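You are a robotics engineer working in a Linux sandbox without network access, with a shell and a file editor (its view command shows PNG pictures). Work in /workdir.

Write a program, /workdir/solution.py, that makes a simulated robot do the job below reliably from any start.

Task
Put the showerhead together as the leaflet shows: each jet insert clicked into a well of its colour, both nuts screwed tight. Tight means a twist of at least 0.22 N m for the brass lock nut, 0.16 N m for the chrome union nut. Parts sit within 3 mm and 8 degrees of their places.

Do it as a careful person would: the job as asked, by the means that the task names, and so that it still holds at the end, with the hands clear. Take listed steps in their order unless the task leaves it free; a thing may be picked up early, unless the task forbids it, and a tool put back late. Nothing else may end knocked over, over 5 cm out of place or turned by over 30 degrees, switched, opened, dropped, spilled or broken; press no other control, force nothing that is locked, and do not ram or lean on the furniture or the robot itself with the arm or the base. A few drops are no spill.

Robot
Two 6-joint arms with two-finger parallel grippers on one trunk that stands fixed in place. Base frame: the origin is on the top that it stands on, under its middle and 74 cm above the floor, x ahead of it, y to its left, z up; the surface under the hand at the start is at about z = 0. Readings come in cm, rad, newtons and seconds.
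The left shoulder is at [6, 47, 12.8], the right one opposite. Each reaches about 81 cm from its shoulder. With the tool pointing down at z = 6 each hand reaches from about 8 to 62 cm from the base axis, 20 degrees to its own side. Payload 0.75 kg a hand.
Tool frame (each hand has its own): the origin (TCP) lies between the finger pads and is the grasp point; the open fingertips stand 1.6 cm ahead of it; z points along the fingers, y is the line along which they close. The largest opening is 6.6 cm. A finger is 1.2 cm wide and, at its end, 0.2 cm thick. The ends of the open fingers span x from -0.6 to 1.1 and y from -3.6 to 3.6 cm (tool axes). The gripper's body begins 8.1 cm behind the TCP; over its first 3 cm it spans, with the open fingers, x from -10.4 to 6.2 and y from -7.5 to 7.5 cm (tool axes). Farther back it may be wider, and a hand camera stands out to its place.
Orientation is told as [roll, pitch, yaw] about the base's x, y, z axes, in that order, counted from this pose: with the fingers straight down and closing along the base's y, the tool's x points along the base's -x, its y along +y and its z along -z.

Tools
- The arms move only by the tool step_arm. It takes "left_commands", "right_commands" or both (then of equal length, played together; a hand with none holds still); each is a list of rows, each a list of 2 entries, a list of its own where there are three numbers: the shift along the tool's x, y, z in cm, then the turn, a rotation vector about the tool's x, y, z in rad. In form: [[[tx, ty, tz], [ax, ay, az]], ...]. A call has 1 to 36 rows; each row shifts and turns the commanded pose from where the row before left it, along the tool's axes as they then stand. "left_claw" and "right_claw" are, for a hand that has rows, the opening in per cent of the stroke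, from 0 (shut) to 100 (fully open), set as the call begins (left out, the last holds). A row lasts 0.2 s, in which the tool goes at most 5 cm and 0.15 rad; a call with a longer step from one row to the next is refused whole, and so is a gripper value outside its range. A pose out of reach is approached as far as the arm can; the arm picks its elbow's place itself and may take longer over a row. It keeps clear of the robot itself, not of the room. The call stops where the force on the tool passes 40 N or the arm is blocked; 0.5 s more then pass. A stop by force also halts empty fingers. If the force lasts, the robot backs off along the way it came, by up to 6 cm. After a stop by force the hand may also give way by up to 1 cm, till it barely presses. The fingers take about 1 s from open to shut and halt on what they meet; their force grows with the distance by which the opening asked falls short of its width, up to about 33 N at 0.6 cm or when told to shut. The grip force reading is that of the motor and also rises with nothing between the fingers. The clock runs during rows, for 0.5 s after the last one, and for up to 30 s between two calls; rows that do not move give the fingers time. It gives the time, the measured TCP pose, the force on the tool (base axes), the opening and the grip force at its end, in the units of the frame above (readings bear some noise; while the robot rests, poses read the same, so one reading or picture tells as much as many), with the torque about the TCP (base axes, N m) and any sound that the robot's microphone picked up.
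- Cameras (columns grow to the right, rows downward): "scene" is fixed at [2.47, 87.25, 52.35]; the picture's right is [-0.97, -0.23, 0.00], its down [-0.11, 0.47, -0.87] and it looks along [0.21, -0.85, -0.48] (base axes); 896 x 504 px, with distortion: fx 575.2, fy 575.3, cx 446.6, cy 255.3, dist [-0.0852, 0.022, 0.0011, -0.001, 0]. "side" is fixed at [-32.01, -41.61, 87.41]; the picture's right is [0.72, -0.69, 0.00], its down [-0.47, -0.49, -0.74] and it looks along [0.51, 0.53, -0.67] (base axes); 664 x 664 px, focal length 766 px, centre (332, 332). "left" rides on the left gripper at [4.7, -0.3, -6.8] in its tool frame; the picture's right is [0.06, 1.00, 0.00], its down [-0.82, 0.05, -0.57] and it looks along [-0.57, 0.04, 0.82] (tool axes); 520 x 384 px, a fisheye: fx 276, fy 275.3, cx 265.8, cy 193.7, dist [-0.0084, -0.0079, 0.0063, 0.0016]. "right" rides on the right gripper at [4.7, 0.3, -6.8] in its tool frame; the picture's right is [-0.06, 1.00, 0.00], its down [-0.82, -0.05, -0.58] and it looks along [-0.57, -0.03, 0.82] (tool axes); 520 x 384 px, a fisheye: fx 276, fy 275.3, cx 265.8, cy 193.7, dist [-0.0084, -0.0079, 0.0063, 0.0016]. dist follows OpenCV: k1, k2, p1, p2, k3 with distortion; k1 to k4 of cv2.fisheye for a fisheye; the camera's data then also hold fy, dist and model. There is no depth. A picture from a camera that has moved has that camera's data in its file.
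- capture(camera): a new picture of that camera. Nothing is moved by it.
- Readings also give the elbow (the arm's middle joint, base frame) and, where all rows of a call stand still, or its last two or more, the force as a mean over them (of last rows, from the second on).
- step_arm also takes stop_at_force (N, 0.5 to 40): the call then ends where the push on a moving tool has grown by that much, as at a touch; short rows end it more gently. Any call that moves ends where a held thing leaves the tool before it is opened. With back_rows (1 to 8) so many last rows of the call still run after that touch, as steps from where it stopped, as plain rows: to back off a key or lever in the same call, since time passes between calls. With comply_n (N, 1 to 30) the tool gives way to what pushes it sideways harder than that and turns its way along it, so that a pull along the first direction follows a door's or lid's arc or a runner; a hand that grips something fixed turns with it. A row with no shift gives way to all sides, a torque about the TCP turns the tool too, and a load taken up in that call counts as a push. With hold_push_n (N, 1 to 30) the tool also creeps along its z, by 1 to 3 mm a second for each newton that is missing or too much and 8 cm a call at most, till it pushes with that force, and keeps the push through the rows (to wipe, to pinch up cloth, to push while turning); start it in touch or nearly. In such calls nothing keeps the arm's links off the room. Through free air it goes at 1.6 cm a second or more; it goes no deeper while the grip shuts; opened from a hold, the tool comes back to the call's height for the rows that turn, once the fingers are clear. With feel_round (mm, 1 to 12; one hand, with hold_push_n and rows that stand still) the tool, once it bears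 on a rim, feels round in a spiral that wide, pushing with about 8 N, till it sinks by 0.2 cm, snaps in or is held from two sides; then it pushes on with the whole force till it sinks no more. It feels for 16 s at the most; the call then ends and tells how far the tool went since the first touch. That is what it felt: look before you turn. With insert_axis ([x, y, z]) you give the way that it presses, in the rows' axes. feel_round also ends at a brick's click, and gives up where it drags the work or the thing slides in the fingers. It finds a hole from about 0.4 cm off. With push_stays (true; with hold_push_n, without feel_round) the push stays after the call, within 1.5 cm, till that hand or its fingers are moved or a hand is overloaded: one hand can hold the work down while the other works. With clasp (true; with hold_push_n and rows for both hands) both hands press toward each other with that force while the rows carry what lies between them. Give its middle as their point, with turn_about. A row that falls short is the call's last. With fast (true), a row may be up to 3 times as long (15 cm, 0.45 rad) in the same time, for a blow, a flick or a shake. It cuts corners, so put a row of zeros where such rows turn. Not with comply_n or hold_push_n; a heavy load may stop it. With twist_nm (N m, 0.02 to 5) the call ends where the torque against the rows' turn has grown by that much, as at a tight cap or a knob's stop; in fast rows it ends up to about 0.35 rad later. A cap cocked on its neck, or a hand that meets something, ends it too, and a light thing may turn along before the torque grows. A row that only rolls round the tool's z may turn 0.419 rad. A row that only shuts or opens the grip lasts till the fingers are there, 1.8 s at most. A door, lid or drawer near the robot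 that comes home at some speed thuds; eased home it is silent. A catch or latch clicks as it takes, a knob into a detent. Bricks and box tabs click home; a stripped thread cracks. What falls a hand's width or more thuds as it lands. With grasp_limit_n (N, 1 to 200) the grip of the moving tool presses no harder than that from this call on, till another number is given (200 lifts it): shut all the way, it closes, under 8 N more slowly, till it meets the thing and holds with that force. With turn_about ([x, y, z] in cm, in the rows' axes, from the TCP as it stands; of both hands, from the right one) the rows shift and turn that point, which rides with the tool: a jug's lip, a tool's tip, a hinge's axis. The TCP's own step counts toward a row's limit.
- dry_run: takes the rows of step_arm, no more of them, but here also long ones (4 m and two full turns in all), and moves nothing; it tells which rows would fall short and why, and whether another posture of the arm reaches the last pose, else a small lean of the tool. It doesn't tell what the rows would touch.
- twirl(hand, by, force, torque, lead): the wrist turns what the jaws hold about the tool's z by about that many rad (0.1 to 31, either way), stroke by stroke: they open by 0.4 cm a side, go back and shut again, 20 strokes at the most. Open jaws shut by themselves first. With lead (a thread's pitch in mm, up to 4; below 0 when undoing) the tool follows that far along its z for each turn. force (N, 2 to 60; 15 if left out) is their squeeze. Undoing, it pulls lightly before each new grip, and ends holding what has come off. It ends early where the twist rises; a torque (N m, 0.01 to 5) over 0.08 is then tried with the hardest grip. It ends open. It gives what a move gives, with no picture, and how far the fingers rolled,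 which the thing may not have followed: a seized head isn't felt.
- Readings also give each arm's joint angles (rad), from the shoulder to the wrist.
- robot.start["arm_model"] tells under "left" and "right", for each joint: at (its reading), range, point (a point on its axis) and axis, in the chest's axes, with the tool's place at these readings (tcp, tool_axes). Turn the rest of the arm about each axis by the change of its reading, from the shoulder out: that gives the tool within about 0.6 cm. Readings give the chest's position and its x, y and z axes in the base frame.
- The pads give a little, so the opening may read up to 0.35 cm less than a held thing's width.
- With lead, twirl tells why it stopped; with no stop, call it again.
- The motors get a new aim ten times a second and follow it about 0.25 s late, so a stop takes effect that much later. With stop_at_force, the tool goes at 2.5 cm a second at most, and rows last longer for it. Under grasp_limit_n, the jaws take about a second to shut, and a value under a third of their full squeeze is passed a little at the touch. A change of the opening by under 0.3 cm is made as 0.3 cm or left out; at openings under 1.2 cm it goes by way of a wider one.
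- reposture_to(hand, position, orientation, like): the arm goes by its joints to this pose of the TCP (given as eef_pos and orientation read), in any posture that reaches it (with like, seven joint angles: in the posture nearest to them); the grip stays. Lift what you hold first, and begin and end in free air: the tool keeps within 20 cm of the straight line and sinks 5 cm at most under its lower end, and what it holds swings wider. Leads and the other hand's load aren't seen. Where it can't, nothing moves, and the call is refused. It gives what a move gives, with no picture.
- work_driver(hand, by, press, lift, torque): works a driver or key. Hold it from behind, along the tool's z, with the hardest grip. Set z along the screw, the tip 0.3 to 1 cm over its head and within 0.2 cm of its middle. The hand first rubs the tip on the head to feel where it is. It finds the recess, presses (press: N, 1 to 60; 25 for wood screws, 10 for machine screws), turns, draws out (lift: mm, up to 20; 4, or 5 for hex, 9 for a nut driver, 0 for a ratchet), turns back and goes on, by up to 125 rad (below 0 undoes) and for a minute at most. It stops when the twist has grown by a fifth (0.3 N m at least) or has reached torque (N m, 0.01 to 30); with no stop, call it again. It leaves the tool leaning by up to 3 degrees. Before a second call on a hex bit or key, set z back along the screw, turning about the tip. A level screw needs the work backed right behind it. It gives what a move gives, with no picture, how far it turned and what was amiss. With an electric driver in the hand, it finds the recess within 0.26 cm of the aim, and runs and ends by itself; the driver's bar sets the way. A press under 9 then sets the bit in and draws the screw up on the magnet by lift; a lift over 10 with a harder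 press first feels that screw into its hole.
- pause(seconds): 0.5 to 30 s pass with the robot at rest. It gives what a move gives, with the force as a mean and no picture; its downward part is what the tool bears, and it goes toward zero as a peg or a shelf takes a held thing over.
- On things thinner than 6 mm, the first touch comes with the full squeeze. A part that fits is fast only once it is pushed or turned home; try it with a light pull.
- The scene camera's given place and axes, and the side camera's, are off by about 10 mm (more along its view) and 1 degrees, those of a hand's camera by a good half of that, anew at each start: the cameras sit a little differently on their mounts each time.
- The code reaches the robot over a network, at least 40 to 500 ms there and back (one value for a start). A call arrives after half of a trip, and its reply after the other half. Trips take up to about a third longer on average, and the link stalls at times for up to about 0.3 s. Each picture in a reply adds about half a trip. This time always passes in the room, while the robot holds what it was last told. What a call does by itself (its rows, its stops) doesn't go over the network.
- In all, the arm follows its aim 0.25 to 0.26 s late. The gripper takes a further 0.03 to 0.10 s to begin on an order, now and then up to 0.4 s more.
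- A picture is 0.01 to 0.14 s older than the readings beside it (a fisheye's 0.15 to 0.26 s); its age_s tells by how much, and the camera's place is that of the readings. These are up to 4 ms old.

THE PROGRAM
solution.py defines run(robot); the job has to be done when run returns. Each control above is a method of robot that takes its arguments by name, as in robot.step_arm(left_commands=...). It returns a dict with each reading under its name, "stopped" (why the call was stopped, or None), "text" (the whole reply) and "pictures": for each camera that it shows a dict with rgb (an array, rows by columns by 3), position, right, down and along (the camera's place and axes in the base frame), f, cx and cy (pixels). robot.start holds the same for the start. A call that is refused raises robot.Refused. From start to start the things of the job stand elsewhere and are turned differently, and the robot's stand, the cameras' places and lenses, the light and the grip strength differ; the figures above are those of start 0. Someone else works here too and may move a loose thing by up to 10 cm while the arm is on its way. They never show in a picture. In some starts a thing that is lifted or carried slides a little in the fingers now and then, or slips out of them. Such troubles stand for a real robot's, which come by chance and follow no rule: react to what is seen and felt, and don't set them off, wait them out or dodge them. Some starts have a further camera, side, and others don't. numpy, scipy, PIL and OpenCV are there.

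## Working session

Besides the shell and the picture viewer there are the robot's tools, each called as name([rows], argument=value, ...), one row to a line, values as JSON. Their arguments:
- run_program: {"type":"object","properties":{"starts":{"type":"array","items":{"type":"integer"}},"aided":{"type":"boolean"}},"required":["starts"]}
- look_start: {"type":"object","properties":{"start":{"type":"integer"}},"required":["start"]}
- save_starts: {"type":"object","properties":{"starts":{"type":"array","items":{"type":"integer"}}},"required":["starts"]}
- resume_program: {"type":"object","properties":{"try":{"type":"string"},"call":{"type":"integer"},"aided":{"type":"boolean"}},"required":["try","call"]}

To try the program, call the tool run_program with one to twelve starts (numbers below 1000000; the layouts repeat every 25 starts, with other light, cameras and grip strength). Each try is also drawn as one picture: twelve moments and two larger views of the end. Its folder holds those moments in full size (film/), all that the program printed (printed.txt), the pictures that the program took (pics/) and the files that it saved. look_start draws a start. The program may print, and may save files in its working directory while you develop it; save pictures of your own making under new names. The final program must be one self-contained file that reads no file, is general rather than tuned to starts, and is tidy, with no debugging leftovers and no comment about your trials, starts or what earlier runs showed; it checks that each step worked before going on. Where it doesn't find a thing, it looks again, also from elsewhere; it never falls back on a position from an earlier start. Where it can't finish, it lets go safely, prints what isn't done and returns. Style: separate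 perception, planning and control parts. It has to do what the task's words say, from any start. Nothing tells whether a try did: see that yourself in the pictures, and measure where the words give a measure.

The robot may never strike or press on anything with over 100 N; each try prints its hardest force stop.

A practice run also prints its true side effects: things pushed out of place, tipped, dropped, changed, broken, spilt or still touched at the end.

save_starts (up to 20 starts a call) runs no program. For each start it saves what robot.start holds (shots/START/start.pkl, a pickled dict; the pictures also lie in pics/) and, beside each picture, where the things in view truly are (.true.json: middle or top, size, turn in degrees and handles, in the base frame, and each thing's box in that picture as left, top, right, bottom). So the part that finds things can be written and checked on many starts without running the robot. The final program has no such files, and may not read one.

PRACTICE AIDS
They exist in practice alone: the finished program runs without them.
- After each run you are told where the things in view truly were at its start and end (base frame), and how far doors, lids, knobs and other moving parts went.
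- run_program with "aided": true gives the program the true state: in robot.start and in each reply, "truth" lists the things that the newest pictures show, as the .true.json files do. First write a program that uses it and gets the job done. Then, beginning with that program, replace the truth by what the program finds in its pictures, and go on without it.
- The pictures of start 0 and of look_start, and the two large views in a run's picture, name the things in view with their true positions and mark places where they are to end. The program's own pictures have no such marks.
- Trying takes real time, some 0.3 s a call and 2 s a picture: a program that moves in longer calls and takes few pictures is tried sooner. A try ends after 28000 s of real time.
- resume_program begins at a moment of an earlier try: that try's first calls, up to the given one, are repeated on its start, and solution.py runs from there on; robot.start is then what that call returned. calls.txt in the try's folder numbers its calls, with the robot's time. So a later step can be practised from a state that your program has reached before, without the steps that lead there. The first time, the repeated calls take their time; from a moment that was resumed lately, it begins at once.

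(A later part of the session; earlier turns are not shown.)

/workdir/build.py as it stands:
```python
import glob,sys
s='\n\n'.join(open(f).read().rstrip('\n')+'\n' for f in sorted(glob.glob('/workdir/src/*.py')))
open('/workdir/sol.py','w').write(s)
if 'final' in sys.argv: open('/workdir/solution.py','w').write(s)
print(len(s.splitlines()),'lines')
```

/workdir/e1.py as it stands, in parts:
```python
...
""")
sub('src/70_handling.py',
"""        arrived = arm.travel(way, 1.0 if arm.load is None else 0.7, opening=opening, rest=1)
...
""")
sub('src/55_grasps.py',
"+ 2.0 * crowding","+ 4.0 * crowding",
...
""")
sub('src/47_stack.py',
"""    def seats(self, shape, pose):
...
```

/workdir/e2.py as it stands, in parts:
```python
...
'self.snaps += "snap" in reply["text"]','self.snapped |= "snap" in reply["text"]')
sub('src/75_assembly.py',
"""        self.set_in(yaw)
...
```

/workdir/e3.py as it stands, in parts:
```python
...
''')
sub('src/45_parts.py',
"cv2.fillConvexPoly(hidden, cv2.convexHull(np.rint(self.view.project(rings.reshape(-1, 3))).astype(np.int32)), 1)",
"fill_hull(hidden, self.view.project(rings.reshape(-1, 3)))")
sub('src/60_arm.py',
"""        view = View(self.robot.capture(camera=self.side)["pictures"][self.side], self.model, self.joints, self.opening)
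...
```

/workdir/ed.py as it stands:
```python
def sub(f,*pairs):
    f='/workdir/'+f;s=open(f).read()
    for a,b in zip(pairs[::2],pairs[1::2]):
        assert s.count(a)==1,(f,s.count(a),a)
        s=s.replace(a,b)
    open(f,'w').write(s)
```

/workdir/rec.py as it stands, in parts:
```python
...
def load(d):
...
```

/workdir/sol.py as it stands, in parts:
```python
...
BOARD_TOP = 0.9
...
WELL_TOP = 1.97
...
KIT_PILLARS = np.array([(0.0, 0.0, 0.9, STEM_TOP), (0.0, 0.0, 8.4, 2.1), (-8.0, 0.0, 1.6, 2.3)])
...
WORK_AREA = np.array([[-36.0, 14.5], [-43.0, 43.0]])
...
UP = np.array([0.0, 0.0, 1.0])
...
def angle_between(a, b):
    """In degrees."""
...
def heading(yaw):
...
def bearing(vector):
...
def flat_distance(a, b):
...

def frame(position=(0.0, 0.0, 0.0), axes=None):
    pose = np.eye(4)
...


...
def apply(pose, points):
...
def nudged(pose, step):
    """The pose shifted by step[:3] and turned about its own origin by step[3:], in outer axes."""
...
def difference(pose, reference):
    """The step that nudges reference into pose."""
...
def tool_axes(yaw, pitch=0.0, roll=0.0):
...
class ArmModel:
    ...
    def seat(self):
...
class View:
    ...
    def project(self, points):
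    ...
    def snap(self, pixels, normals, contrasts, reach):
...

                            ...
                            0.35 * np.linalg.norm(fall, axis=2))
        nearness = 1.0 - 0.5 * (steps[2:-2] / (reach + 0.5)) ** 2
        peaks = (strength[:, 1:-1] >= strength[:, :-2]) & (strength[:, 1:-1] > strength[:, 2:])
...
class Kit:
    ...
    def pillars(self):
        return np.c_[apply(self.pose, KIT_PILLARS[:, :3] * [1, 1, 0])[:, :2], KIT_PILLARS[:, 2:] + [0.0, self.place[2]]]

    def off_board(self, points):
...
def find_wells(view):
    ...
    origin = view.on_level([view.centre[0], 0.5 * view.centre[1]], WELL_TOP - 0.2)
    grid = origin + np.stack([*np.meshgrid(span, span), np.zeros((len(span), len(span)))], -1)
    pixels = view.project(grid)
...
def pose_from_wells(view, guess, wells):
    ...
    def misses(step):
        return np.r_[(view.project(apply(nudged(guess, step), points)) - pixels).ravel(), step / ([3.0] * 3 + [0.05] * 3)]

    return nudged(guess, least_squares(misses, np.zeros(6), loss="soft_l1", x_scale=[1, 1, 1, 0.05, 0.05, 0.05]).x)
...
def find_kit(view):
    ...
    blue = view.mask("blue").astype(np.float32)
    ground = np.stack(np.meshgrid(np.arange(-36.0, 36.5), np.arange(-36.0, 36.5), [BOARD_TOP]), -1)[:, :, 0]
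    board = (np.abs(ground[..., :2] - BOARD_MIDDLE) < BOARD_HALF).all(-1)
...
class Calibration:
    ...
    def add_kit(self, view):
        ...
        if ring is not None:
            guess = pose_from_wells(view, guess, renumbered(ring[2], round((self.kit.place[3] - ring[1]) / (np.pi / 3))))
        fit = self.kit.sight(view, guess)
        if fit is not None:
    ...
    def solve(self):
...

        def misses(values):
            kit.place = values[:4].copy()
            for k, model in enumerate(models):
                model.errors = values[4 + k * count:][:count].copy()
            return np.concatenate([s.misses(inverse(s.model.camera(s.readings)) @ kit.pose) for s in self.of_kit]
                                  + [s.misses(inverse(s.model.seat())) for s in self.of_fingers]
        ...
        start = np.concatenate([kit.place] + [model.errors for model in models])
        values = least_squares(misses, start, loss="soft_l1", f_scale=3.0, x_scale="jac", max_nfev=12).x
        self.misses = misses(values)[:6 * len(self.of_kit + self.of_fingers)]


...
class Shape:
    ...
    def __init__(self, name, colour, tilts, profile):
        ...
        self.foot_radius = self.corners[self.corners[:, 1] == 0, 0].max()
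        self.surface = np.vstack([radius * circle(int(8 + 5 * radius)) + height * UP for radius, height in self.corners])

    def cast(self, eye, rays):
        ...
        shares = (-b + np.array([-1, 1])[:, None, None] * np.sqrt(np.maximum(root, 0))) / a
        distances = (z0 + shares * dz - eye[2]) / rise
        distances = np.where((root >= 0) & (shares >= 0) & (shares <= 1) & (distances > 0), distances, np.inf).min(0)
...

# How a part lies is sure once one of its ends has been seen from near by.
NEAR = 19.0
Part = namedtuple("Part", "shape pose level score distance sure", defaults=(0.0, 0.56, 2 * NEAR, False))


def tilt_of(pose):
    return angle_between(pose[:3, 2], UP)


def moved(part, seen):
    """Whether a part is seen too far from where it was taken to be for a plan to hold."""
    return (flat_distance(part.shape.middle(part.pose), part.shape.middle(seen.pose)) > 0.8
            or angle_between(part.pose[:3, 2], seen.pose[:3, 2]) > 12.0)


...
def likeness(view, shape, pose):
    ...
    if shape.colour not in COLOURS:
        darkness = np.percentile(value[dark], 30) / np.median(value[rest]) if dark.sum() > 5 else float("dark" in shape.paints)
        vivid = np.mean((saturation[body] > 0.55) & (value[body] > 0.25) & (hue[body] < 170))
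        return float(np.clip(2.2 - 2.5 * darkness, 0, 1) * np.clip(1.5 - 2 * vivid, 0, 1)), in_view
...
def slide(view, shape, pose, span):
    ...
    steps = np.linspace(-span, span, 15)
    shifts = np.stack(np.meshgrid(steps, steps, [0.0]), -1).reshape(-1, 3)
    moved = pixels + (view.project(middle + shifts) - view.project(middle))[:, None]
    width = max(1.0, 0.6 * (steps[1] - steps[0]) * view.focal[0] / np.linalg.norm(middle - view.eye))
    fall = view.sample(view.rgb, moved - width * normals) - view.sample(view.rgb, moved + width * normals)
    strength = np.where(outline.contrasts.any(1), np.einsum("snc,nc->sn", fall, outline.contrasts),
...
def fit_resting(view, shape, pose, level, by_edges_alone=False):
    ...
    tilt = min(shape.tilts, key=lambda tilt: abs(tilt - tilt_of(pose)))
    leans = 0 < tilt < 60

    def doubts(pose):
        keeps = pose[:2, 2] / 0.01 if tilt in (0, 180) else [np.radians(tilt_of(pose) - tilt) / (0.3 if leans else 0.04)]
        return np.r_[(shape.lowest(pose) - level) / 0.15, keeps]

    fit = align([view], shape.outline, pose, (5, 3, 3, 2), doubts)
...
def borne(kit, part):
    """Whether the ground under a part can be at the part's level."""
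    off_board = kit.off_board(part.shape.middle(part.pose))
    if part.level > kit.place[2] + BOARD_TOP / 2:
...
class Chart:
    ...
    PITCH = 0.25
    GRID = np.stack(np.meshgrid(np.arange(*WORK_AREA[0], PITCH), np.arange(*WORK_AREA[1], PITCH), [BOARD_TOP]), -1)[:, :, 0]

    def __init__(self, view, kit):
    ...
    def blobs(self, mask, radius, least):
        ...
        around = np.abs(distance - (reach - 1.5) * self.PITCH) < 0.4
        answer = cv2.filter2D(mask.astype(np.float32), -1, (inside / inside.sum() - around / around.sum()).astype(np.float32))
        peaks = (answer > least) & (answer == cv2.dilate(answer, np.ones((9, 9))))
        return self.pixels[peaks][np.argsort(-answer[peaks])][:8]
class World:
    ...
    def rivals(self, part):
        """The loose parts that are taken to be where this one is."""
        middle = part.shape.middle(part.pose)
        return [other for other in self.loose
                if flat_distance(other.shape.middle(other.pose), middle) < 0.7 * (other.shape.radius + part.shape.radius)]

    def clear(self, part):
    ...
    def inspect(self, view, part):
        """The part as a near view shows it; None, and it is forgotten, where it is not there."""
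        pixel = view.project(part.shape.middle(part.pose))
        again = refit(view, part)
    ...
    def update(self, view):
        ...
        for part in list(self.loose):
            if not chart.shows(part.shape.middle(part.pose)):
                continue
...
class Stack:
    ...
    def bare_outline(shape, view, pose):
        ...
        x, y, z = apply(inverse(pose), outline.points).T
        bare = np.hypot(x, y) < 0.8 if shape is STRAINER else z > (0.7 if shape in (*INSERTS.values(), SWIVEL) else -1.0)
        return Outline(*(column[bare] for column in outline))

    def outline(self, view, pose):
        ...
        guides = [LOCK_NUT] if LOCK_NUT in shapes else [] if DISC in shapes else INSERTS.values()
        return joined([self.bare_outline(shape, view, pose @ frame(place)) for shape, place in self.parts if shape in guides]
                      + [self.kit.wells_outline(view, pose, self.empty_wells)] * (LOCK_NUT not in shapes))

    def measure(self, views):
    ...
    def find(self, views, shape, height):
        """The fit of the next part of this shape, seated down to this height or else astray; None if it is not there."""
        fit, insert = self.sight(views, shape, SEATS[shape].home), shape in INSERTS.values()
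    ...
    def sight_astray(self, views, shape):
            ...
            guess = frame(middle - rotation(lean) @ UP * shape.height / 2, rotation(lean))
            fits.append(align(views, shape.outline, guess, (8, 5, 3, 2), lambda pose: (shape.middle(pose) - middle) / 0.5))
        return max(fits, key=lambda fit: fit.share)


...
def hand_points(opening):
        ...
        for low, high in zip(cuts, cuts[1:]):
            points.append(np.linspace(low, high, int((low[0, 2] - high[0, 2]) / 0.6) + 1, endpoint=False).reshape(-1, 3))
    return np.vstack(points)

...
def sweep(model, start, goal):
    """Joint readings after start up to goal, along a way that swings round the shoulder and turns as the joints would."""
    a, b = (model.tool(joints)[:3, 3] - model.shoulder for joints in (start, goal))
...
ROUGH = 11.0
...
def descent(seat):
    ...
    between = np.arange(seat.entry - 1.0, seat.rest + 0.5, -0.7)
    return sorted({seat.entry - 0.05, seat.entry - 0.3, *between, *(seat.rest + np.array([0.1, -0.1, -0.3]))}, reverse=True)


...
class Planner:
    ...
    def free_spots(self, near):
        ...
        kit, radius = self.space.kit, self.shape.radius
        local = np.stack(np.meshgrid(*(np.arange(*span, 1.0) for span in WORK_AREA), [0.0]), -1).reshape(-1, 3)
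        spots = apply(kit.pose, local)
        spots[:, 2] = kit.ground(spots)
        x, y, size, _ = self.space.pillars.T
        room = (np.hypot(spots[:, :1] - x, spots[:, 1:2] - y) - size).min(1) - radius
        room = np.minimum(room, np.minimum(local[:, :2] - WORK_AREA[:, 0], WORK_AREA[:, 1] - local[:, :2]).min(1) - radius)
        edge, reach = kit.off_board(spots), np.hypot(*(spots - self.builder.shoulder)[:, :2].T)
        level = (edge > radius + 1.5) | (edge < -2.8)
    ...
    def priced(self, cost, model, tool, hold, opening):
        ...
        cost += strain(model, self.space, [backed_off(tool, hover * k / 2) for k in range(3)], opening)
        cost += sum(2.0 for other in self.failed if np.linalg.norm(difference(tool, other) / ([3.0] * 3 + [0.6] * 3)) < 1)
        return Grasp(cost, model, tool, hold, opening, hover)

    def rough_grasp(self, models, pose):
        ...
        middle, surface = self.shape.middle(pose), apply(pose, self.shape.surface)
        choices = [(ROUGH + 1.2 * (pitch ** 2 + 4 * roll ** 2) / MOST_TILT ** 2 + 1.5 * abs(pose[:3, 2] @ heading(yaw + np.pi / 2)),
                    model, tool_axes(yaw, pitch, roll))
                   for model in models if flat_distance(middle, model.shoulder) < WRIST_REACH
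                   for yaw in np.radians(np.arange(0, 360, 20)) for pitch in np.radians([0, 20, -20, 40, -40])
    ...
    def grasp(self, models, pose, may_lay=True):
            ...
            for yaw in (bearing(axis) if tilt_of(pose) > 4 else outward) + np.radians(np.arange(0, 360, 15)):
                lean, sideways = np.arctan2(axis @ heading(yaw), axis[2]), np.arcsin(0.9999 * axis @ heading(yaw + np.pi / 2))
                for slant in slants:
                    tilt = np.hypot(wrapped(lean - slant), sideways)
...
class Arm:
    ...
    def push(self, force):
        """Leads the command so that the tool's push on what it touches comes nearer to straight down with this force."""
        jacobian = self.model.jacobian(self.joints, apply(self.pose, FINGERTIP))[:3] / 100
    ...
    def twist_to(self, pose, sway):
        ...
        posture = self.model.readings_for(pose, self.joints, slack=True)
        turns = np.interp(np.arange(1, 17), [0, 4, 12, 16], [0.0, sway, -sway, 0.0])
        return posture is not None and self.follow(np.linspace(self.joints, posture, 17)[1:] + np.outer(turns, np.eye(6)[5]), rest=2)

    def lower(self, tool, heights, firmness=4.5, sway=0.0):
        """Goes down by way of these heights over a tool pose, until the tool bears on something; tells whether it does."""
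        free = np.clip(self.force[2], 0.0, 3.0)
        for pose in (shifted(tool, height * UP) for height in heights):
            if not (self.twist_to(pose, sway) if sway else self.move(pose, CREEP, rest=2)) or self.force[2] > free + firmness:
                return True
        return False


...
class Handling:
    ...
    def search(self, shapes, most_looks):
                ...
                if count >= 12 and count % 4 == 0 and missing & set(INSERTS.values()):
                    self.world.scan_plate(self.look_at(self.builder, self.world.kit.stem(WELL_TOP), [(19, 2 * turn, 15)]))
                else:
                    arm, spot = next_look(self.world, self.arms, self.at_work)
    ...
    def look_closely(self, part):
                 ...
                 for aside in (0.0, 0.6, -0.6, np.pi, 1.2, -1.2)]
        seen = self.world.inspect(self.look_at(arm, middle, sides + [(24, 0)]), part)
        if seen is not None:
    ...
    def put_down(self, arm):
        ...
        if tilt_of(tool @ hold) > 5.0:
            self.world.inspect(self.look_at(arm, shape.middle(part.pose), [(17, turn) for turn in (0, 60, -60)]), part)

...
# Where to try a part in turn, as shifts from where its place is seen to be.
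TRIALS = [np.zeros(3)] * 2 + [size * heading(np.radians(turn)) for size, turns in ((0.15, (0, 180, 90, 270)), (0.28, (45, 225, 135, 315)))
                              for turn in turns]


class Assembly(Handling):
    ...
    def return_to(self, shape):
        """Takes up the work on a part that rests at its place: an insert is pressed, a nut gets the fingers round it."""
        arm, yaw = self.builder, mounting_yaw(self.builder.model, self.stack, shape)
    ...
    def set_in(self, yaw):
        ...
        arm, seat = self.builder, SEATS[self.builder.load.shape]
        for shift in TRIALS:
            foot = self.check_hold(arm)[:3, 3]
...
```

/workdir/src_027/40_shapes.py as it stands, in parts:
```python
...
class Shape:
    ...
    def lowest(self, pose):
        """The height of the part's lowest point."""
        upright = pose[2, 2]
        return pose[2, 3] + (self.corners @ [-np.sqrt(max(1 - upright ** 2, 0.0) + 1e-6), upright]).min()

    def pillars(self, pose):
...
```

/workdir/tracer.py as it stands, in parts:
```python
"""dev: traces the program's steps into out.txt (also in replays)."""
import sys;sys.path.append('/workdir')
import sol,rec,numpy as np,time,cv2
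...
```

```bash
cd /workdir && cp -r src src_034 && cat > /tmp/tidy1.py <<'EOF'
import sys; sys.path.insert(0,'/workdir')
from ed import sub
sub('src/30_kit.py',
"""        return np.c_[apply(self.pose, KIT_PILLARS[:, :3] * [1, 1, 0])[:, :2], KIT_PILLARS[:, 2:] + [0.0, self.place[2]]]
""","""        return np.c_[apply(self.pose, KIT_PILLARS[:, :3] * [1, 1, 0])[:, :2], KIT_PILLARS[:, 2:] + [0.0, self.place[2]]]
""",
"""        return np.r_[(view.project(apply(nudged(guess, step), points)) - pixels).ravel(), step / ([3.0] * 3 + [0.05] * 3)]
""","""        offsets = view.project(apply(nudged(guess, step), points)) - pixels
        return np.r_[offsets.ravel(), step / ([3.0] * 3 + [0.05] * 3)]
""",
"""            guess = pose_from_wells(view, guess, renumbered(ring[2], round((self.kit.place[3] - ring[1]) / (np.pi / 3))))
""","""            sixths = round((self.kit.place[3] - ring[1]) / (np.pi / 3))
            guess = pose_from_wells(view, guess, renumbered(ring[2], sixths))
""",
"""        self.misses = misses(values)[:6 * len(self.of_kit + self.of_fingers)]
""","""        adopt(values)
""",
"""        def misses(values):
            kit.place = values[:4].copy()
            for k, model in enumerate(models):
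                model.errors = values[4 + k * count:][:count].copy()
            return""","""        def adopt(values):
            kit.place = values[:4].copy()
            for k, model in enumerate(models):
                model.errors = values[4 + k * count:][:count].copy()

        def misses(values):
            adopt(values)
            return""",
"""        values = least_squares(misses, start, loss="soft_l1", f_scale=3.0, x_scale="jac", max_nfev=12).x
        adopt(values)
""","""        adopt(least_squares(misses, start, loss="soft_l1", f_scale=3.0, x_scale="jac", max_nfev=12).x)
""")
sub('src/40_shapes.py',
"""        self.surface = np.vstack([radius * circle(int(8 + 5 * radius)) + height * UP for radius, height in self.corners])
""","""        self.surface = np.vstack([r * circle(int(8 + 5 * r)) + z * UP for r, z in self.corners])
""")
sub('src/45_parts.py',
"""        darkness = np.percentile(value[dark], 30) / np.median(value[rest]) if dark.sum() > 5 else float("dark" in shape.paints)
""","""        darkness = float("dark" in shape.paints)
        if dark.sum() > 5:
            darkness = np.percentile(value[dark], 30) / np.median(value[rest])
""",
"""        keeps = pose[:2, 2] / 0.01 if tilt in (0, 180) else [np.radians(tilt_of(pose) - tilt) / (0.3 if leans else 0.04)]
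        return np.r_[(shape.lowest(pose) - level) / 0.15, keeps]
""","""        keeps = pose[:2, 2] / 0.01 if tilt in (0, 180) else np.radians(tilt_of(pose) - tilt) / play
        return np.r_[(shape.lowest(pose) - level) / 0.15, keeps]
""",
"""    leans = 0 < tilt < 60
""","""    play = 0.3 if 0 < tilt < 60 else 0.04
""",
"""    moved = pixels + (view.project""","""    slid = pixels + (view.project""",
"""view.sample(view.rgb, moved - width * normals) - view.sample(view.rgb, moved + width * normals)""",
"""view.sample(view.rgb, slid - width * normals) - view.sample(view.rgb, slid + width * normals)""",
"""    GRID = np.stack(np.meshgrid(np.arange(*WORK_AREA[0], PITCH), np.arange(*WORK_AREA[1], PITCH), [BOARD_TOP]), -1)[:, :, 0]
""","""    GRID = level_grid(np.arange(*WORK_AREA[0], PITCH), np.arange(*WORK_AREA[1], PITCH), BOARD_TOP)
""",
"""        answer = cv2.filter2D(mask.astype(np.float32), -1, (inside / inside.sum() - around / around.sum()).astype(np.float32))
""","""        kernel = (inside / inside.sum() - around / around.sum()).astype(np.float32)
        answer = cv2.filter2D(mask.astype(np.float32), -1, kernel)
""",
"""        return [other for other in self.loose
                if flat_distance(other.shape.middle(other.pose), middle) < 0.7 * (other.shape.radius + part.shape.radius)]
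""","""        return [other for other in self.loose
                if flat_distance(other.middle, part.middle) < 0.7 * (other.shape.radius + part.shape.radius)]
""",
'''        """The loose parts that are taken to be where this one is."""
        middle = part.shape.middle(part.pose)
''','''        """The loose parts that are taken to be where this one is."""
''',
'''# How a part lies is sure once one of its ends has been seen from near by.
NEAR = 19.0
Part = namedtuple("Part", "shape pose level score distance sure", defaults=(0.0, 0.56, 2 * NEAR, False))
''','''# How a part lies is sure once one of its ends has been seen from near by.
NEAR = 19.0


class Part(namedtuple("Part", "shape pose level score distance sure", defaults=(0.0, 0.56, 2 * NEAR, False))):
    """A part as it was seen: the level that it rests on, how well it fitted the picture, and from how far."""

    @property
    def middle(self):
        return self.shape.middle(self.pose)
''',
"""    return (flat_distance(part.shape.middle(part.pose), part.shape.middle(seen.pose)) > 0.8
            or angle_between(part.pose[:3, 2], seen.pose[:3, 2]) > 12.0)
""","""    return flat_distance(part.middle, seen.middle) > 0.8 or angle_between(part.pose[:3, 2], seen.pose[:3, 2]) > 12.0
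""",
"kit.off_board(part.shape.middle(part.pose))","kit.off_board(part.middle)",
"view.project(part.shape.middle(part.pose))","view.project(part.middle)",
"chart.shows(part.shape.middle(part.pose))","chart.shows(part.middle)",
"""    shifts = np.stack(np.meshgrid(steps, steps, [0.0]), -1).reshape(-1, 3)
""","""    shifts = level_grid(steps, steps).reshape(-1, 3)
""")
sub('src/10_geometry.py',
"""def frame(position""",'''def level_grid(xs, ys, height=0.0):
    """Points on a level plane, as a table with a row for each y and a column for each x."""
    return np.stack(np.meshgrid(xs, ys, [height]), -1)[:, :, 0]


def frame(position''')
sub('src/30_kit.py',
"origin + np.stack([*np.meshgrid(span, span), np.zeros((len(span), len(span)))], -1)","origin + level_grid(span, span)",
"np.stack(np.meshgrid(np.arange(-36.0, 36.5), np.arange(-36.0, 36.5), [BOARD_TOP]), -1)[:, :, 0]",
"level_grid(np.arange(-36.0, 36.5), np.arange(-36.0, 36.5), BOARD_TOP)")
sub('src/47_stack.py',
"""        bare = np.hypot(x, y) < 0.8 if shape is STRAINER else z > (0.7 if shape in (*INSERTS.values(), SWIVEL) else -1.0)
""","""        sunk = 0.7 if shape in (*INSERTS.values(), SWIVEL) else -1.0
        bare = np.hypot(x, y) < 0.8 if shape is STRAINER else z > sunk
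""",
"""        return joined([self.bare_outline(shape, view, pose @ frame(place)) for shape, place in self.parts if shape in guides]
                      + [self.kit.wells_outline(view, pose, self.empty_wells)] * (LOCK_NUT not in shapes))
""","""        outlines = [self.bare_outline(shape, view, pose @ frame(at)) for shape, at in self.parts if shape in guides]
        if LOCK_NUT not in shapes:
            outlines.append(self.kit.wells_outline(view, pose, self.empty_wells))
        return joined(outlines)
""",
'''"""The fit of the next part of this shape, seated down to this height or else astray; None if it is not there."""''',
'''"""The fit of the next part of this shape, seated down to this height or else astray; or None."""''',
"""            fits.append(align(views, shape.outline, guess, (8, 5, 3, 2), lambda pose: (shape.middle(pose) - middle) / 0.5))
""","""            fits.append(align(views, shape.outline, guess, (8, 5, 3, 2),
                              lambda pose: (shape.middle(pose) - middle) / 0.5))
""")
sub('src/50_space.py',
"""            points.append(np.linspace(low, high, int((low[0, 2] - high[0, 2]) / 0.6) + 1, endpoint=False).reshape(-1, 3))
""","""            count = int((low[0, 2] - high[0, 2]) / 0.6) + 1
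            points.append(np.linspace(low, high, count, endpoint=False).reshape(-1, 3))
""",
'''"""Joint readings after start up to goal, along a way that swings round the shoulder and turns as the joints would."""''',
'''"""Joint readings after start up to goal, on a way that swings round the shoulder and turns as the joints would."""''')
sub('src/55_grasps.py',
"""    return sorted({seat.entry - 0.05, seat.entry - 0.3, *between, *(seat.rest + np.array([0.1, -0.1, -0.3]))}, reverse=True)
""","""    last = seat.rest + np.array([0.1, -0.1, -0.3])
    return sorted({seat.entry - 0.05, seat.entry - 0.3, *between, *last}, reverse=True)
""",
"""        local = np.stack(np.meshgrid(*(np.arange(*span, 1.0) for span in WORK_AREA), [0.0]), -1).reshape(-1, 3)
""","""        local = level_grid(*(np.arange(*span, 1.0) for span in WORK_AREA)).reshape(-1, 3)
""",
"""        room = (np.hypot(spots[:, :1] - x, spots[:, 1:2] - y) - size).min(1) - radius
        room = np.minimum(room, np.minimum(local[:, :2] - WORK_AREA[:, 0], WORK_AREA[:, 1] - local[:, :2]).min(1) - radius)
""","""        to_things = (np.hypot(spots[:, :1] - x, spots[:, 1:2] - y) - size).min(1)
        to_border = np.minimum(local[:, :2] - WORK_AREA[:, 0], WORK_AREA[:, 1] - local[:, :2]).min(1)
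        room = np.minimum(to_things, to_border) - radius
""",
"""        cost += sum(2.0 for other in self.failed if np.linalg.norm(difference(tool, other) / ([3.0] * 3 + [0.6] * 3)) < 1)
""","""        cost += 2.0 * sum(np.linalg.norm(difference(tool, other) / np.repeat([3.0, 0.6], 3)) < 1 for other in self.failed)
""",
"""        choices = [(ROUGH + 1.2 * (pitch ** 2 + 4 * roll ** 2) / MOST_TILT ** 2 + 1.5 * abs(pose[:3, 2] @ heading(yaw + np.pi / 2)),
                    model, tool_axes(yaw, pitch, roll))
""","""        choices = [(ROUGH + 1.2 * (pitch ** 2 + 4 * roll ** 2) / MOST_TILT ** 2
                    + 1.5 * abs(pose[:3, 2] @ heading(yaw + np.pi / 2)), model, tool_axes(yaw, pitch, roll))
""",
"""                lean, sideways = np.arctan2(axis @ heading(yaw), axis[2]), np.arcsin(0.9999 * axis @ heading(yaw + np.pi / 2))
""","""                lean = np.arctan2(axis @ heading(yaw), axis[2])
                sideways = np.arcsin(0.9999 * axis @ heading(yaw + np.pi / 2))
""")
sub('src/55_grasps.py',
"""        cost += 2.0 * sum(np.linalg.norm(difference(tool, other) / np.repeat([3.0, 0.6], 3)) < 1 for other in self.failed)
""","""        nearness = [np.linalg.norm(difference(tool, other) / ([3.0] * 3 + [0.6] * 3)) for other in self.failed]
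        cost += 2.0 * sum(distance < 1.0 for distance in nearness)
""".replace('nearness','distances'))
sub('src/60_arm.py',
'''"""Leads the command so that the tool's push on what it touches comes nearer to straight down with this force."""''',
'''"""Leads the command so that the tool's push comes nearer to straight down with this force."""''',
"""        turns = np.interp(np.arange(1, 17), [0, 4, 12, 16], [0.0, sway, -sway, 0.0])
        return posture is not None and self.follow(np.linspace(self.joints, posture, 17)[1:] + np.outer(turns, np.eye(6)[5]), rest=2)
""","""        if posture is None:
            return False
        path = np.linspace(self.joints, posture, 17)[1:]
        path[:, 5] += np.interp(np.arange(1, 17), [0, 4, 12, 16], [0.0, sway, -sway, 0.0])
        return self.follow(path, rest=2)
""",
'''"""Goes down by way of these heights over a tool pose, until the tool bears on something; tells whether it does."""''',
'''"""Goes down by way of these heights over a tool pose, until the tool bears on something."""''',
"""            if not (self.twist_to(pose, sway) if sway else self.move(pose, CREEP, rest=2)) or self.force[2] > free + firmness:
                return True
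        return False
""","""            arrived = self.twist_to(pose, sway) if sway else self.move(pose, CREEP, rest=2)
            if not arrived or self.force[2] > free + firmness:
                break
""")
sub('src/70_handling.py',
"""                    self.world.scan_plate(self.look_at(self.builder, self.world.kit.stem(WELL_TOP), [(19, 2 * turn, 15)]))
""","""                    view = self.look_at(self.builder, self.world.kit.stem(WELL_TOP), [(19, 2 * turn, 15)])
                    self.world.scan_plate(view)
""",
"""        middle = part.shape.middle(part.pose)
        arm = self.builder if flat_distance(middle, self.builder.model.shoulder) < 54 else self.helper
        facing = bearing(-part.pose[:3, 2]) - bearing(middle - arm.model.shoulder)
""","""        arm = self.builder if flat_distance(part.middle, self.builder.model.shoulder) < 54 else self.helper
        facing = bearing(-part.pose[:3, 2]) - bearing(part.middle - arm.model.shoulder)
""",
"self.look_at(arm, middle, sides + [(24, 0)])","self.look_at(arm, part.middle, sides + [(24, 0)])",
"self.look_at(arm, shape.middle(part.pose), [(17","self.look_at(arm, part.middle, [(17")
sub('src/75_assembly.py',
"""TRIALS = [np.zeros(3)] * 2 + [size * heading(np.radians(turn)) for size, turns in ((0.15, (0, 180, 90, 270)), (0.28, (45, 225, 135, 315)))
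                              for turn in turns]
""","""SHIFTS = ([np.zeros(3)] * 2 + [0.15 * heading(np.radians(turn)) for turn in (0, 180, 90, 270)]
          + [0.28 * heading(np.radians(turn)) for turn in (45, 225, 135, 315)])
""",
"for shift in TRIALS:","for shift in SHIFTS:",
'''"""Takes up the work on a part that rests at its place: an insert is pressed, a nut gets the fingers round it."""''',
'''"""Goes on with a part that rests at its place: an insert is pressed, a nut gets the fingers round it."""''')
EOF
python3 /tmp/tidy1.py && grep -n "\.lower(" src/*.py; grep -n "\.misses" tracer.py t_*.py devsol.py | head; python3 build.py && awk 'length>120{print FILENAME": "FNR": "length}' src/*
cat > /tmp/unused.py <<'EOF'
import ast,collections,re
s=open('/workdir/sol.py').read();t=ast.parse(s)
names=collections.Counter()
for n in ast.walk(t):
    if isinstance(n,ast.Name) and isinstance(n.ctx,ast.Load): names[n.id]+=1
    if isinstance(n,ast.Attribute) and isinstance(n.ctx,ast.Load): names[n.attr]+=1
for n in ast.walk(t):
    if isinstance(n,(ast.FunctionDef,ast.ClassDef)) and not names[n.name] and not n.name.startswith('__'): print('unused def',n.name)
    if isinstance(n,ast.Attribute) and isinstance(n.ctx,ast.Store) and not names[n.attr]: print('unused attr',n.attr,n.lineno)
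    if isinstance(n,(ast.Import,ast.ImportFrom)):
        for a in n.names:
            if not names[a.asname or a.name]: print('unused import',a.name)
for n in t.body:
    if isinstance(n,ast.Assign):
        for m in ast.walk(n.targets[0]):
            if isinstance(m,ast.Name) and not names[m.id]: print('unused const',m.id)
import builtins
top={m.id for n in t.body if isinstance(n,ast.Assign) for m in ast.walk(n.targets[0]) if isinstance(m,ast.Name)}|{n.name for n in t.body if isinstance(n,(ast.FunctionDef,ast.ClassDef))}|{a.asname or a.name for n in t.body if isinstance(n,(ast.Import,ast.ImportFrom)) for a in n.names}|set(dir(builtins))
def fn(f):
    st={m.id for m in ast.walk(f) if isinstance(m,ast.Name) and isinstance(m.ctx,ast.Store)}|{m.arg for m in ast.walk(f) if isinstance(m,ast.arg)}|{m.name for m in ast.walk(f) if isinstance(m,(ast.FunctionDef,ast.ExceptHandler))}
    ld={m.id for m in ast.walk(f) if isinstance(m,ast.Name) and isinstance(m.ctx,ast.Load)}
    for x in st-ld-{'_','self',f.name,None}: print('unused local',f.name,x)
    for x in ld-st-top: print('UNDEFINED',f.name,x)
    for x in (st&top)-{f.name}: print('shadows',f.name,x)
for n in t.body:
    if isinstance(n,ast.FunctionDef): fn(n)
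    if isinstance(n,ast.ClassDef):
        for m in n.body:
            if isinstance(m,ast.FunctionDef): fn(m)
EOF
python3 /tmp/unused.py; cat t_plan.py | head -40; cat devsol.py
```

```text
src/70_handling.py:49:                    arm.lower(arm.pose, np.arange(-0.5, -30.0, -0.5))
src/70_handling.py:163:            arm.lower(tool, (-0.1, -0.2, -0.3, -0.4), 3.0)
src/70_handling.py:215:        arm.lower(tool, (0.35, 0.1, -0.1, -0.3), 3.5)
src/75_assembly.py:99:        arm.lower(tool, descent(seat), sway=sway * (shape is WASHER))
src/75_assembly.py:102:            arm.lower(tool, [height for height in descent(seat) if height < self.height_of_load() - 0.2], 8.0, sway)
src/75_assembly.py:117:        arm.lower(tool, (0.1, -0.15, -0.4, -0.6))
tracer.py:57:patch(Handling,'calibrate',after=lambda r,h:f"{h.world.kit.place} rms {np.sqrt((CAL[0].misses.reshape(-1,6)**2).mean(1)).round(1)}")
t_cal.py:25:        print(s,oks,list(M.values()),cal.kit.place,np.sqrt((cal.misses.reshape(-1,6)**2).mean(1)).round(1))
2319 lines
unused def run
shadows lowest upright
from dev import *
import json,glob,time
ALL={a.name:a for a in PARTS_LIST}
def layout(s):
    T={}
    for f in sorted(glob.glob(f'shots/{s}/pics/*.true.json')):
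        for t in json.load(open(f))['things']: T[(t['name'],tuple(t['centre']))]=t
    st=pickle.load(open(f'shots/{s}/start.pkl','rb'));M=[ArmModel(st,h) for h in('left','right')]
    w=World([m.shoulder for m in M]);w.kit=Kit([29.2 if s==0 else 34.2,10,0,0],['green','orange']*3)
    for t in T.values():
        if t['name'] not in ALL: continue
        sh=ALL[t['name']];c=np.array(t['centre'],float);l=c[:2]-w.kit.place[:2]-BOARD_MIDDLE;k=np.argmax(np.abs(l)-BOARD_HALF)
        h=bearing(np.eye(2)[k]*np.sign(l[k]));R=rotation(UP*h)@rotation([0,np.radians(t['tilt']),0])
        w.loose.append(Part(sh,frame(c-R[:,2]*sh.height/2,R)))
    return w,M
if __name__=='__main__':
  POSES=[]
  for s in map(int,sys.argv[1:]) if sys.argv[1:] else range(25):
    w,M=layout(s);o=[];t0=time.time()
    for sh in PARTS_LIST:
        gs=[(Planner(w,M[0],p).best_grasp(M,p.pose),p) for p in w.found(sh)];gs=[g for g in gs if g[0]] 
        if not gs: o.append('NONE '+sh.name);continue
        g,p=min(gs,key=lambda g:g[0].cost);txt=sh.name.split()[-1][:3]+f"({p.pose[0,3]:.0f},{p.pose[1,3]:.0f},t{tilt_of(p.pose):.0f})";show=tilt_of(p.pose)>3 or sh is SHELL and s<2
        for k in range(4):
            pl=Planner(w,M[0],p);g=pl.best_grasp(M,p.pose)
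            if g is None: txt+=' NONE';show=True;break
            sl=np.degrees(slant_of(g.hold));txt+=f" {'LR'[M.index(g.model)]}s{sl:.0f}a{angle_between(g.tool[:3,2],-UP):.0f}c{g.cost:.1f}";w.forget(p);POSES.append((s,M.index(g.model),g.tool,g.opening))
            direct=g.model is M[0] and abs(sl)<1
            show|=g.cost>(1 if direct else 3.6) or abs(sl)>1
            if direct: break
            q=pl.placing(g.model,g.hold) or pl.any_placing(g.model,g.hold);txt+="*"*int(askew(g.hold));p=Part(sh,q.rest);w.loose.append(p);txt+=f">({q.rest[0,3]:.0f},{q.rest[1,3]:.0f},t{tilt_of(q.rest):.0f}b{angle_between(q.tool[:3,2],-UP):.0f})";POSES.append((s,M.index(g.model),q.tool,g.opening))
        if show: o.append(txt)
    print(s,round(time.time()-t0,1),' | '.join(o))
  pickle.dump(POSES,open('/tmp/poses.pkl','wb'))
import sys; sys.path.insert(0,'/workdir'); sys.dont_write_bytecode=True
from tracer import run
```

```bash
cd /workdir && awk 'length>120{print FILENAME": "FNR": "length}' src/*; python3 build.py; python3 /tmp/unused.py; diff -r src_034 src | grep -c '^[<>]'; cat tracer.py
```

```text
2319 lines
unused def run
shadows lowest upright
141
"""dev: traces the program's steps into out.txt (also in replays)."""
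import sys;sys.path.append('/workdir')
import sol,rec,numpy as np,time,cv2
from sol import *
np.set_printoptions(precision=2,suppress=True,linewidth=200)
R=[None];T=[0];DEPTH=[0];ON=[True];HOOK={}
def now():
    r=R[0];T[0]=getattr(r,'last',r.start).get('time_s',T[0]);return f"[{r.n} t{T[0]:.0f}]"
def say(*a): print(now(),' '*DEPTH[0],*a)
def truth(shape,mid):
    T=[t for t in (R[0].truth or []) if t['name']==shape.name]
    if not T: return ''
    t=min(T,key=lambda t:np.linalg.norm(np.array(t['centre'])-mid));return f"err{mid-np.array(t['centre'])} T{t['tilt']}"
def show(x):
    if isinstance(x,Part): m=x.shape.middle(x.pose);return f"<{x.shape.name} {m} t{tilt_of(x.pose):.0f} h{np.degrees(bearing(x.pose[:3,2])):.0f} s{x.score:.2f} d{x.distance:.0f} {truth(x.shape,m)}>"
    if isinstance(x,Grasp): return f"<grasp c{x.cost:.1f} {'L' if x.model.shoulder[1]>0 else 'R'} slant{np.degrees(slant_of(x.hold)):.0f} tilt{angle_between(x.tool[:3,2],-UP):.0f} yaw{np.degrees(bearing(-x.tool[:3,0])):.0f}>"
    if isinstance(x,Shape): return x.name
    if isinstance(x,Arm): return x.side
    if isinstance(x,Fit): return f"<fit {x.pose[:3,3]} t{tilt_of(x.pose):.1f} share{x.share:.2f}>"
    if isinstance(x,(list,tuple)): return '('+', '.join(map(show,x[:7]))+')'
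    if isinstance(x,np.ndarray) and x.shape==(4,4): return f"P{x[:3,3]}"
    if isinstance(x,View): return 'view'
    if isinstance(x,float): return f'{x:.2f}'
    return str(x)
def patch(cls,name,before=None,after=None):
    raw=cls.__dict__[name] if isinstance(cls,type) else getattr(cls,name);static=isinstance(raw,staticmethod);f=raw.__func__ if static else raw
    def g(*a,**k):
        if before: say(name,before(*a,**k))
        DEPTH[0]+=bool(before)
        try: r=f(*a,**k)
        except Trouble as e:
            if before or after: say(name,'TROUBLE',e)
            raise
        finally: DEPTH[0]-=bool(before)
        if after:
            t=after(r,*a,**k)
            if t is not None: say(name,'->',t)
        if name in HOOK: HOOK[name](r,*a,**k)
        return r
    setattr(cls,name,staticmethod(g) if static else g)
def state(a):
    foot=f" foot{(a.pose@a.load.hold)[:3,3]}" if a.load else f" tip{apply(a.pose,FINGERTIP)}"
    return f"{foot} F{a.force} o{a.opening}"+(" snapped" if a.snapped else '')
def odd(r,a,*x,**k):
    t=[l for l in r['text'].split('\n') if not l.startswith(('left_','right_','chest','time_s','left joints','right joints'))]
    return ' | '.join(t)[:200]+state(a) if t else None
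patch(Arm,'step',after=odd)
patch(Arm,"lower",after=lambda r,a,*x,**k:f"{r}{state(a)}")
patch(Arm,'push',after=lambda r,a,f:f"{f}{state(a)}")
patch(Arm,'shut',after=lambda r,a,f:state(a))
patch(Arm,"settle",after=lambda r,a,*x,**k:f"{r}" if np.abs(r).max()>.12 else None)
patch(Calibration,'add_kit',after=lambda r,c,v:None if r else 'MISSED')
patch(Calibration,'add_fingers',after=lambda r,c,v:None if r else 'MISSED')
CAL=[None];_s=Calibration.solve
def solve(c): _s(c);CAL[0]=c
Calibration.solve=solve
patch(Handling,'calibrate',after=lambda r,h:f"{h.world.kit.place} rms {np.sqrt((CAL[0].misses.reshape(-1,6)**2).mean(1)).round(1)}")
patch(sol,'next_look',after=lambda r,w,*a:f"{show(r)} missing {len(w.missing())}")
patch(Assembly,'prepare',after=lambda r,h:'\n'+'\n'.join('      '+show(p) for p in h.world.loose if p.score<.7 or tilt_of(p.pose)>3)+f" n={len(h.world.loose)} missing {show(h.world.missing())}")
patch(Handling,'take',before=lambda h,a,p,g:show(p)+show(g))
patch(World,'inspect',after=lambda r,*a:show(r))
def held(r,v,sh,h):
    m=sh.middle(v.tool@r[0]);return f"{h[:3,3]} sl{np.degrees(slant_of(h)):.1f} => {r[0][:3,3]} sl{np.degrees(slant_of(r[0])):.1f} share{r[1]:.2f} {truth(sh,m)}"
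patch(sol,'fit_held',after=held)
patch(Handling,'put_down',before=lambda h,a:state(a))
patch(Handling,'look_closely',before=lambda h,p:show(p))
patch(Assembly,'return_to',before=lambda h,s:show(s))
patch(Assembly,'press_with_fingertips',before=lambda h,s,y:show(s))
patch(Stack,'find',after=lambda r,s,v,sh,h:None if r is not None and s.seats(sh,r.pose,h) else 'NOT SEATED '+show(r))
patch(Assembly,'put_on',before=lambda h,s:show(h.builder.load.shape)+' '+show(h.stack.target(h.builder.load.shape,SEATS[h.builder.load.shape].rest)))
patch(Stack,'measure',after=lambda r,s,v:f"{r} {s.pose[:3,3]} yaw{np.degrees(bearing(s.pose[:3,0])):.1f}")
patch(Stack,'sight',after=lambda r,s,v,sh,h:show(r)+' '+truth(sh,sh.middle(r.pose)))
patch(Assembly,'turn_nut',after=lambda r,h,p,f:f"{r} {np.array(f[-4:])}{state(h.builder)} j6 {h.builder.joints[5]:.2f}")
patch(Assembly,'tighten',after=lambda r,h,g,f:f"free {f:.2f} goal {g:.2f} got {r:.2f}{state(h.builder)} j6 {h.builder.joints[5]:.2f}")
import os
if os.getcwd().endswith(('start215','start269')):
    _t=Assembly.tighten
    Assembly.tighten=lambda h,g,f:_t(h,0.45 if g<.3 else g,f)
def traced(robot):
    open('sol.py','w').write(open(sol.__file__).read());open('tracer.py','w').write(open(__file__).read());R[0]=robot;sol.run(robot)
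run=rec.wrap(traced)
def replay(d,stop=None):
    R[0]=rec.Replay('/workdir/runs/'+d,stop)
    try: sol.run(R[0])
    except rec.End as e: print(e)
```

```bash
cd /workdir && python3 - <<'EOF'
from ed import sub
sub('src/40_shapes.py',"""        upright = pose[2, 2]
        return pose[2, 3] + (self.corners @ [-np.sqrt(max(1 - upright ** 2, 0.0) + 1e-6), upright]).min()
""","""        cosine = pose[2, 2]
        return pose[2, 3] + (self.corners @ [-np.sqrt(max(1 - cosine ** 2, 0.0) + 1e-6), cosine]).min()
""")
sub('tracer.py',""" rms {np.sqrt((CAL[0].misses.reshape(-1,6)**2).mean(1)).round(1)}""","",
"""import os
if os.getcwd().endswith(('start215','start269')):
    _t=Assembly.tighten
    Assembly.tighten=lambda h,g,f:_t(h,0.45 if g<.3 else g,f)
""","")
EOF
python3 build.py; cat rec.py; ls runs/034_start251 | head -20; grep -n -B14 -A6 'press_with_fingertips' runs/034_start251/out.txt | cut -c1-220
```

```text
2319 lines
"""dev: records every call and reply; Replay feeds them back offline."""
import pickle,time,sys,traceback,cv2,numpy as np
def pack(r):
    r=dict(r)
    if r.get('pictures'):
        r['pictures']={k:{**p,'rgb':cv2.imencode('.png',np.ascontiguousarray(p['rgb']),[cv2.IMWRITE_PNG_COMPRESSION,1])[1]} for k,p in r['pictures'].items()}
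    return r
def unpack(r):
    r=dict(r)
    if r.get('pictures'): r['pictures']={k:{**p,'rgb':cv2.imdecode(p['rgb'],1)} for k,p in r['pictures'].items()}
    return r
class Rec:
    def __init__(s,robot):
        s._r=robot;s.start=robot.start;s.Refused=robot.Refused;s._f=open('rec.pkl','wb');s.n=0;s.last=robot.start;s.truth=robot.start.get('truth')
        pickle.dump(('start',{},pack(robot.start)),s._f)
    def __getattr__(s,name):
        def call(**kw):
            try: r=getattr(s._r,name)(**kw)
            except s.Refused as e:
                pickle.dump((name,kw,{'refused':str(e)}),s._f);s._f.flush();raise
            s.n+=1;s.last=r;s.truth=r.get('truth',s.truth)
            pickle.dump((name,kw,pack(r)),s._f);s._f.flush();return r
        return call
def load(d):
    out=[]
    with open(d+'/rec.pkl','rb') as f:
        while True:
            try: out.append(pickle.load(f))
            except Exception: return out
class End(BaseException): pass
class Replay:
    class Refused(Exception): pass
    def __init__(s,d,stop=None): s.L=load(d);s.start=s.last=unpack(s.L[0][2]);s.n=0;s.stop=stop;s.truth=s.start.get('truth')
    def __getattr__(s,name):
        def call(**kw):
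            s.n+=1
            if s.n>=len(s.L) or (s.stop and s.n>s.stop): raise End('end')
            n,k,r=s.L[s.n]
            if n!=name: raise End(f'diverged at {s.n}: {n} recorded, {name} asked')
            if 'refused' in r: raise s.Refused(r['refused'])
            s.last=r;s.truth=r.get('truth',s.truth);return unpack(r)
        return call
def wrap(fn):
    def run(robot):
        so=sys.stdout;sys.stdout=open('out.txt','w',buffering=1);t=time.time();c=time.process_time()
        try: fn(Rec(robot))
        except Exception: traceback.print_exc(file=sys.stdout);print(traceback.format_exc()[-300:],file=so)
        print('real',round(time.time()-t),'cpu',round(time.process_time()-c));sys.stdout.close();sys.stdout=so
    return run
calls.txt
film
film.png
out.txt
pics
printed.txt
rec.pkl
sol.py
solution.py
tracer.py
43-[136 t261]  sight -> <fit [36.18 13.77  1.53] t0.4 share0.94> err[-0.11  0.07  0.08] T0
44-[136 t261]  measure -> True [34.05 10.03  0.1 ] yaw0.4
45-[136 t261]  take <orange jet insert [14.02  2.87  0.97] t0 h-156 s0.97 d15 err[-0.08 -0.03 -0.03] T0><grasp c0.0 L slant-0 tilt0 yaw-80>
46-[139 t261]   inspect -> <orange jet insert [14.05  2.91  0.93] t0 h26 s0.95 d11 err[-0.05  0.01 -0.07] T0>
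47-[143 t290]   shut ->  tip[14.11  2.98  0.83] F[ 0.21 -0.07  5.7 ] o2.26 snapped
48-[146 t290]   fit_held -> [0.3  0.   2.49] sl0.0 => [ 0.21 -0.02  2.39] sl0.5 share0.74 err[-0.04 -0.09  0.03] T1
49-[146 t290]  put_on orange jet insert P[29.75 10.    1.65]
50-[149 t290]   fit_held -> [ 0.21 -0.02  2.39] sl0.5 => [0.25 0.03 2.34] sl1.1 share0.78 err[-0.15 -0.    0.11] T1
51-[157 t316]   lower -> True foot[29.79  9.96  1.63] F[-1.02  1.9   7.56] o2.22
52-[158 t316]   fit_held -> [0.25 0.03 2.34] sl1.1 => [0.18 0.02 2.37] sl-0.4 share0.73 err[-0.06  0.04  0.02] T1
53-[159 t319]   push -> 17.0 foot[29.75  9.97  1.4 ] F[ 2.24 -4.02 14.85] o2.26
54-[160 t321]   push -> 23.85 foot[29.75  9.98  1.41] F[ 0.73 -2.17 20.1 ] o2.26
55-[161 t323]   push -> 29.1 foot[29.76  9.97  1.4 ] F[-0.14 -0.37 29.18] o2.26
56-[163 t326]   step -> heard: snap foot[29.82 10.04  1.43] F[-0.85  1.12 -0.16] o3.24 snapped
57:[163 t326]   press_with_fingertips orange jet insert
58-[166 t332]    settle -> [-0.03  0.11 -0.18]
59-[169 t337]    lower -> True tip[29.74  9.96  3.44] F[-1.85  1.36 11.11] o0.74 snapped
60-[177 t337]  sight -> <fit [29.74  9.99  1.57] t1.6 share0.92> err[-0.14  0.08  0.12] T0
61-[177 t337]  measure -> True [34.07  9.99  0.12] yaw0.5
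62-[177 t337]  take <green jet insert [27.98 -2.55  1.9 ] t2 h125 s0.84 d21 err[-0.02 -0.05  0.  ] T0><grasp c0.0 L slant-0 tilt2 yaw-66>
63-[180 t337]   inspect -> <green jet insert [27.97 -2.53  1.93] t0 h10 s0.96 d11 err[-0.03 -0.03  0.03] T0>
64-[184 t363]   shut ->  tip[27.94 -2.48  1.58] F[ 0.84 -1.83  5.95] o2.26 snapped
65-[187 t363]   fit_held -> [0.15 0.   2.44] sl-0.6 => [0.27 0.   2.28] sl-0.1 share0.81 err[ 0.02 -0.02 -0.04] T1
66-[187 t363]  put_on green jet insert P[31.88 13.69  1.68]
67-[190 t363]   fit_held -> [0.27 0.   2.28] sl-0.1 => [0.31 0.01 2.23] sl0.6 share0.76 err[-0.19  0.05  0.05] T0
68-[198 t388]   lower -> True foot[31.95 13.64  1.58] F[-0.74  0.65  9.21] o2.26
69-[199 t388]   fit_held -> [0.31 0.01 2.23] sl0.6 => [ 0.2  -0.    2.28] sl-1.7 share0.75 err[-0.11 -0.03  0.  ] T1
70-[200 t390]   push -> 18.21 foot[31.92 13.65  1.55] F[ 1.09 -1.26 16.63] o2.26
71-[201 t392]   push -> 25.63 foot[31.89 13.68  1.49] F[ 3.18 -4.21 20.03] o2.26
72-[202 t394]   push -> 29.03 foot[31.89 13.68  1.49] F[ 0.82 -0.79 26.48] o2.26
73-[204 t398]   step -> heard: snap foot[31.93 13.69  1.53] F[-0.83  0.75 -0.21] o3.28 snapped
74:[204 t398]   press_with_fingertips green jet insert
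75-[207 t403]    settle -> [-0.03  0.04 -0.13]
76-[210 t409]    lower -> True tip[31.88 13.69  3.44] F[-1.38  1.36 12.88] o0.51 snapped
77-[218 t409]  sight -> <fit [31.88 13.7   1.5 ] t1.1 share0.96> err[-0.1  -0.01  0.05] T0
78-[218 t409]  measure -> True [34.09  9.96  0.09] yaw0.5
79-[218 t409]  take <orange jet insert [18.39 -1.96  1.49] t29 h-179 s0.92 d14 err[-0.01 -0.06  0.09] T29><grasp c0.6 L slant-0 tilt29 yaw-14>
80-[221 t409]   inspect -> <orange jet insert [18.34 -2.    1.43] t30 h-180 s0.91 d11 err[-0.06 -0.1   0.03] T29>
```

```bash
cd /workdir && cat > /tmp/snd.py <<'EOF'
import sys,glob,collections,re
sys.path.insert(0,'/workdir')
import rec
for d in sorted(glob.glob('runs/027_*')+glob.glob('runs/028_*')+glob.glob('runs/034_*')):
    L=rec.load(d);c=collections.Counter()
    for n,k,r in L[1:]:
        t=r.get('text','')
        for m in re.findall(r'heard: ([^\n]*)',t): c[n[:4]+':'+m]+=1
    print(d,dict(c))
EOF
timeout 500 python3 /tmp/snd.py
```

```text
runs/027_start53 {'step:snap': 6}
runs/027_start54 {'step:snap': 6}
runs/027_start57 {'step:snap': 6}
runs/027_start63 {'step:snap': 6}
runs/027_start75 {'step:snap': 6}
runs/027_start77 {'step:snap': 6, 'step:thud': 1}
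runs/027_start80 {'step:snap': 6}
runs/027_start84 {'step:snap': 6}
runs/027_start91 {'step:snap': 6}
runs/027_start95 {'step:snap': 6}
runs/027_start96 {'step:snap': 6}
runs/027_start99 {'step:snap': 6}
runs/028_start101 {'step:snap': 6, 'step:thud': 1}
runs/028_start106 {'step:snap': 6}
runs/028_start108 {'step:snap': 6}
runs/028_start110 {'step:snap': 6}
runs/028_start111 {'step:snap': 6}
runs/028_start112 {'step:snap': 6}
runs/028_start114 {'step:snap': 6}
runs/028_start117 {'step:snap': 6}
runs/028_start118 {}
runs/028_start120 {'step:snap': 6}
runs/028_start122 {'step:snap': 6}
runs/028_start123 {'step:snap': 6}
runs/034_start118 {'step:snap': 6}
runs/034_start215 {'step:snap': 6}
runs/034_start226 {'step:snap': 6}
runs/034_start228 {'step:snap': 6}
runs/034_start234 {'step:snap': 6}
runs/034_start243 {'step:snap': 6, 'step:thud': 1}
runs/034_start249 {'step:snap': 6}
runs/034_start251 {'step:snap': 6}
runs/034_start259 {'step:snap': 6}
runs/034_start261 {'step:snap': 6}
runs/034_start269 {'step:snap': 6}
runs/034_start270 {'step:snap': 6}
```

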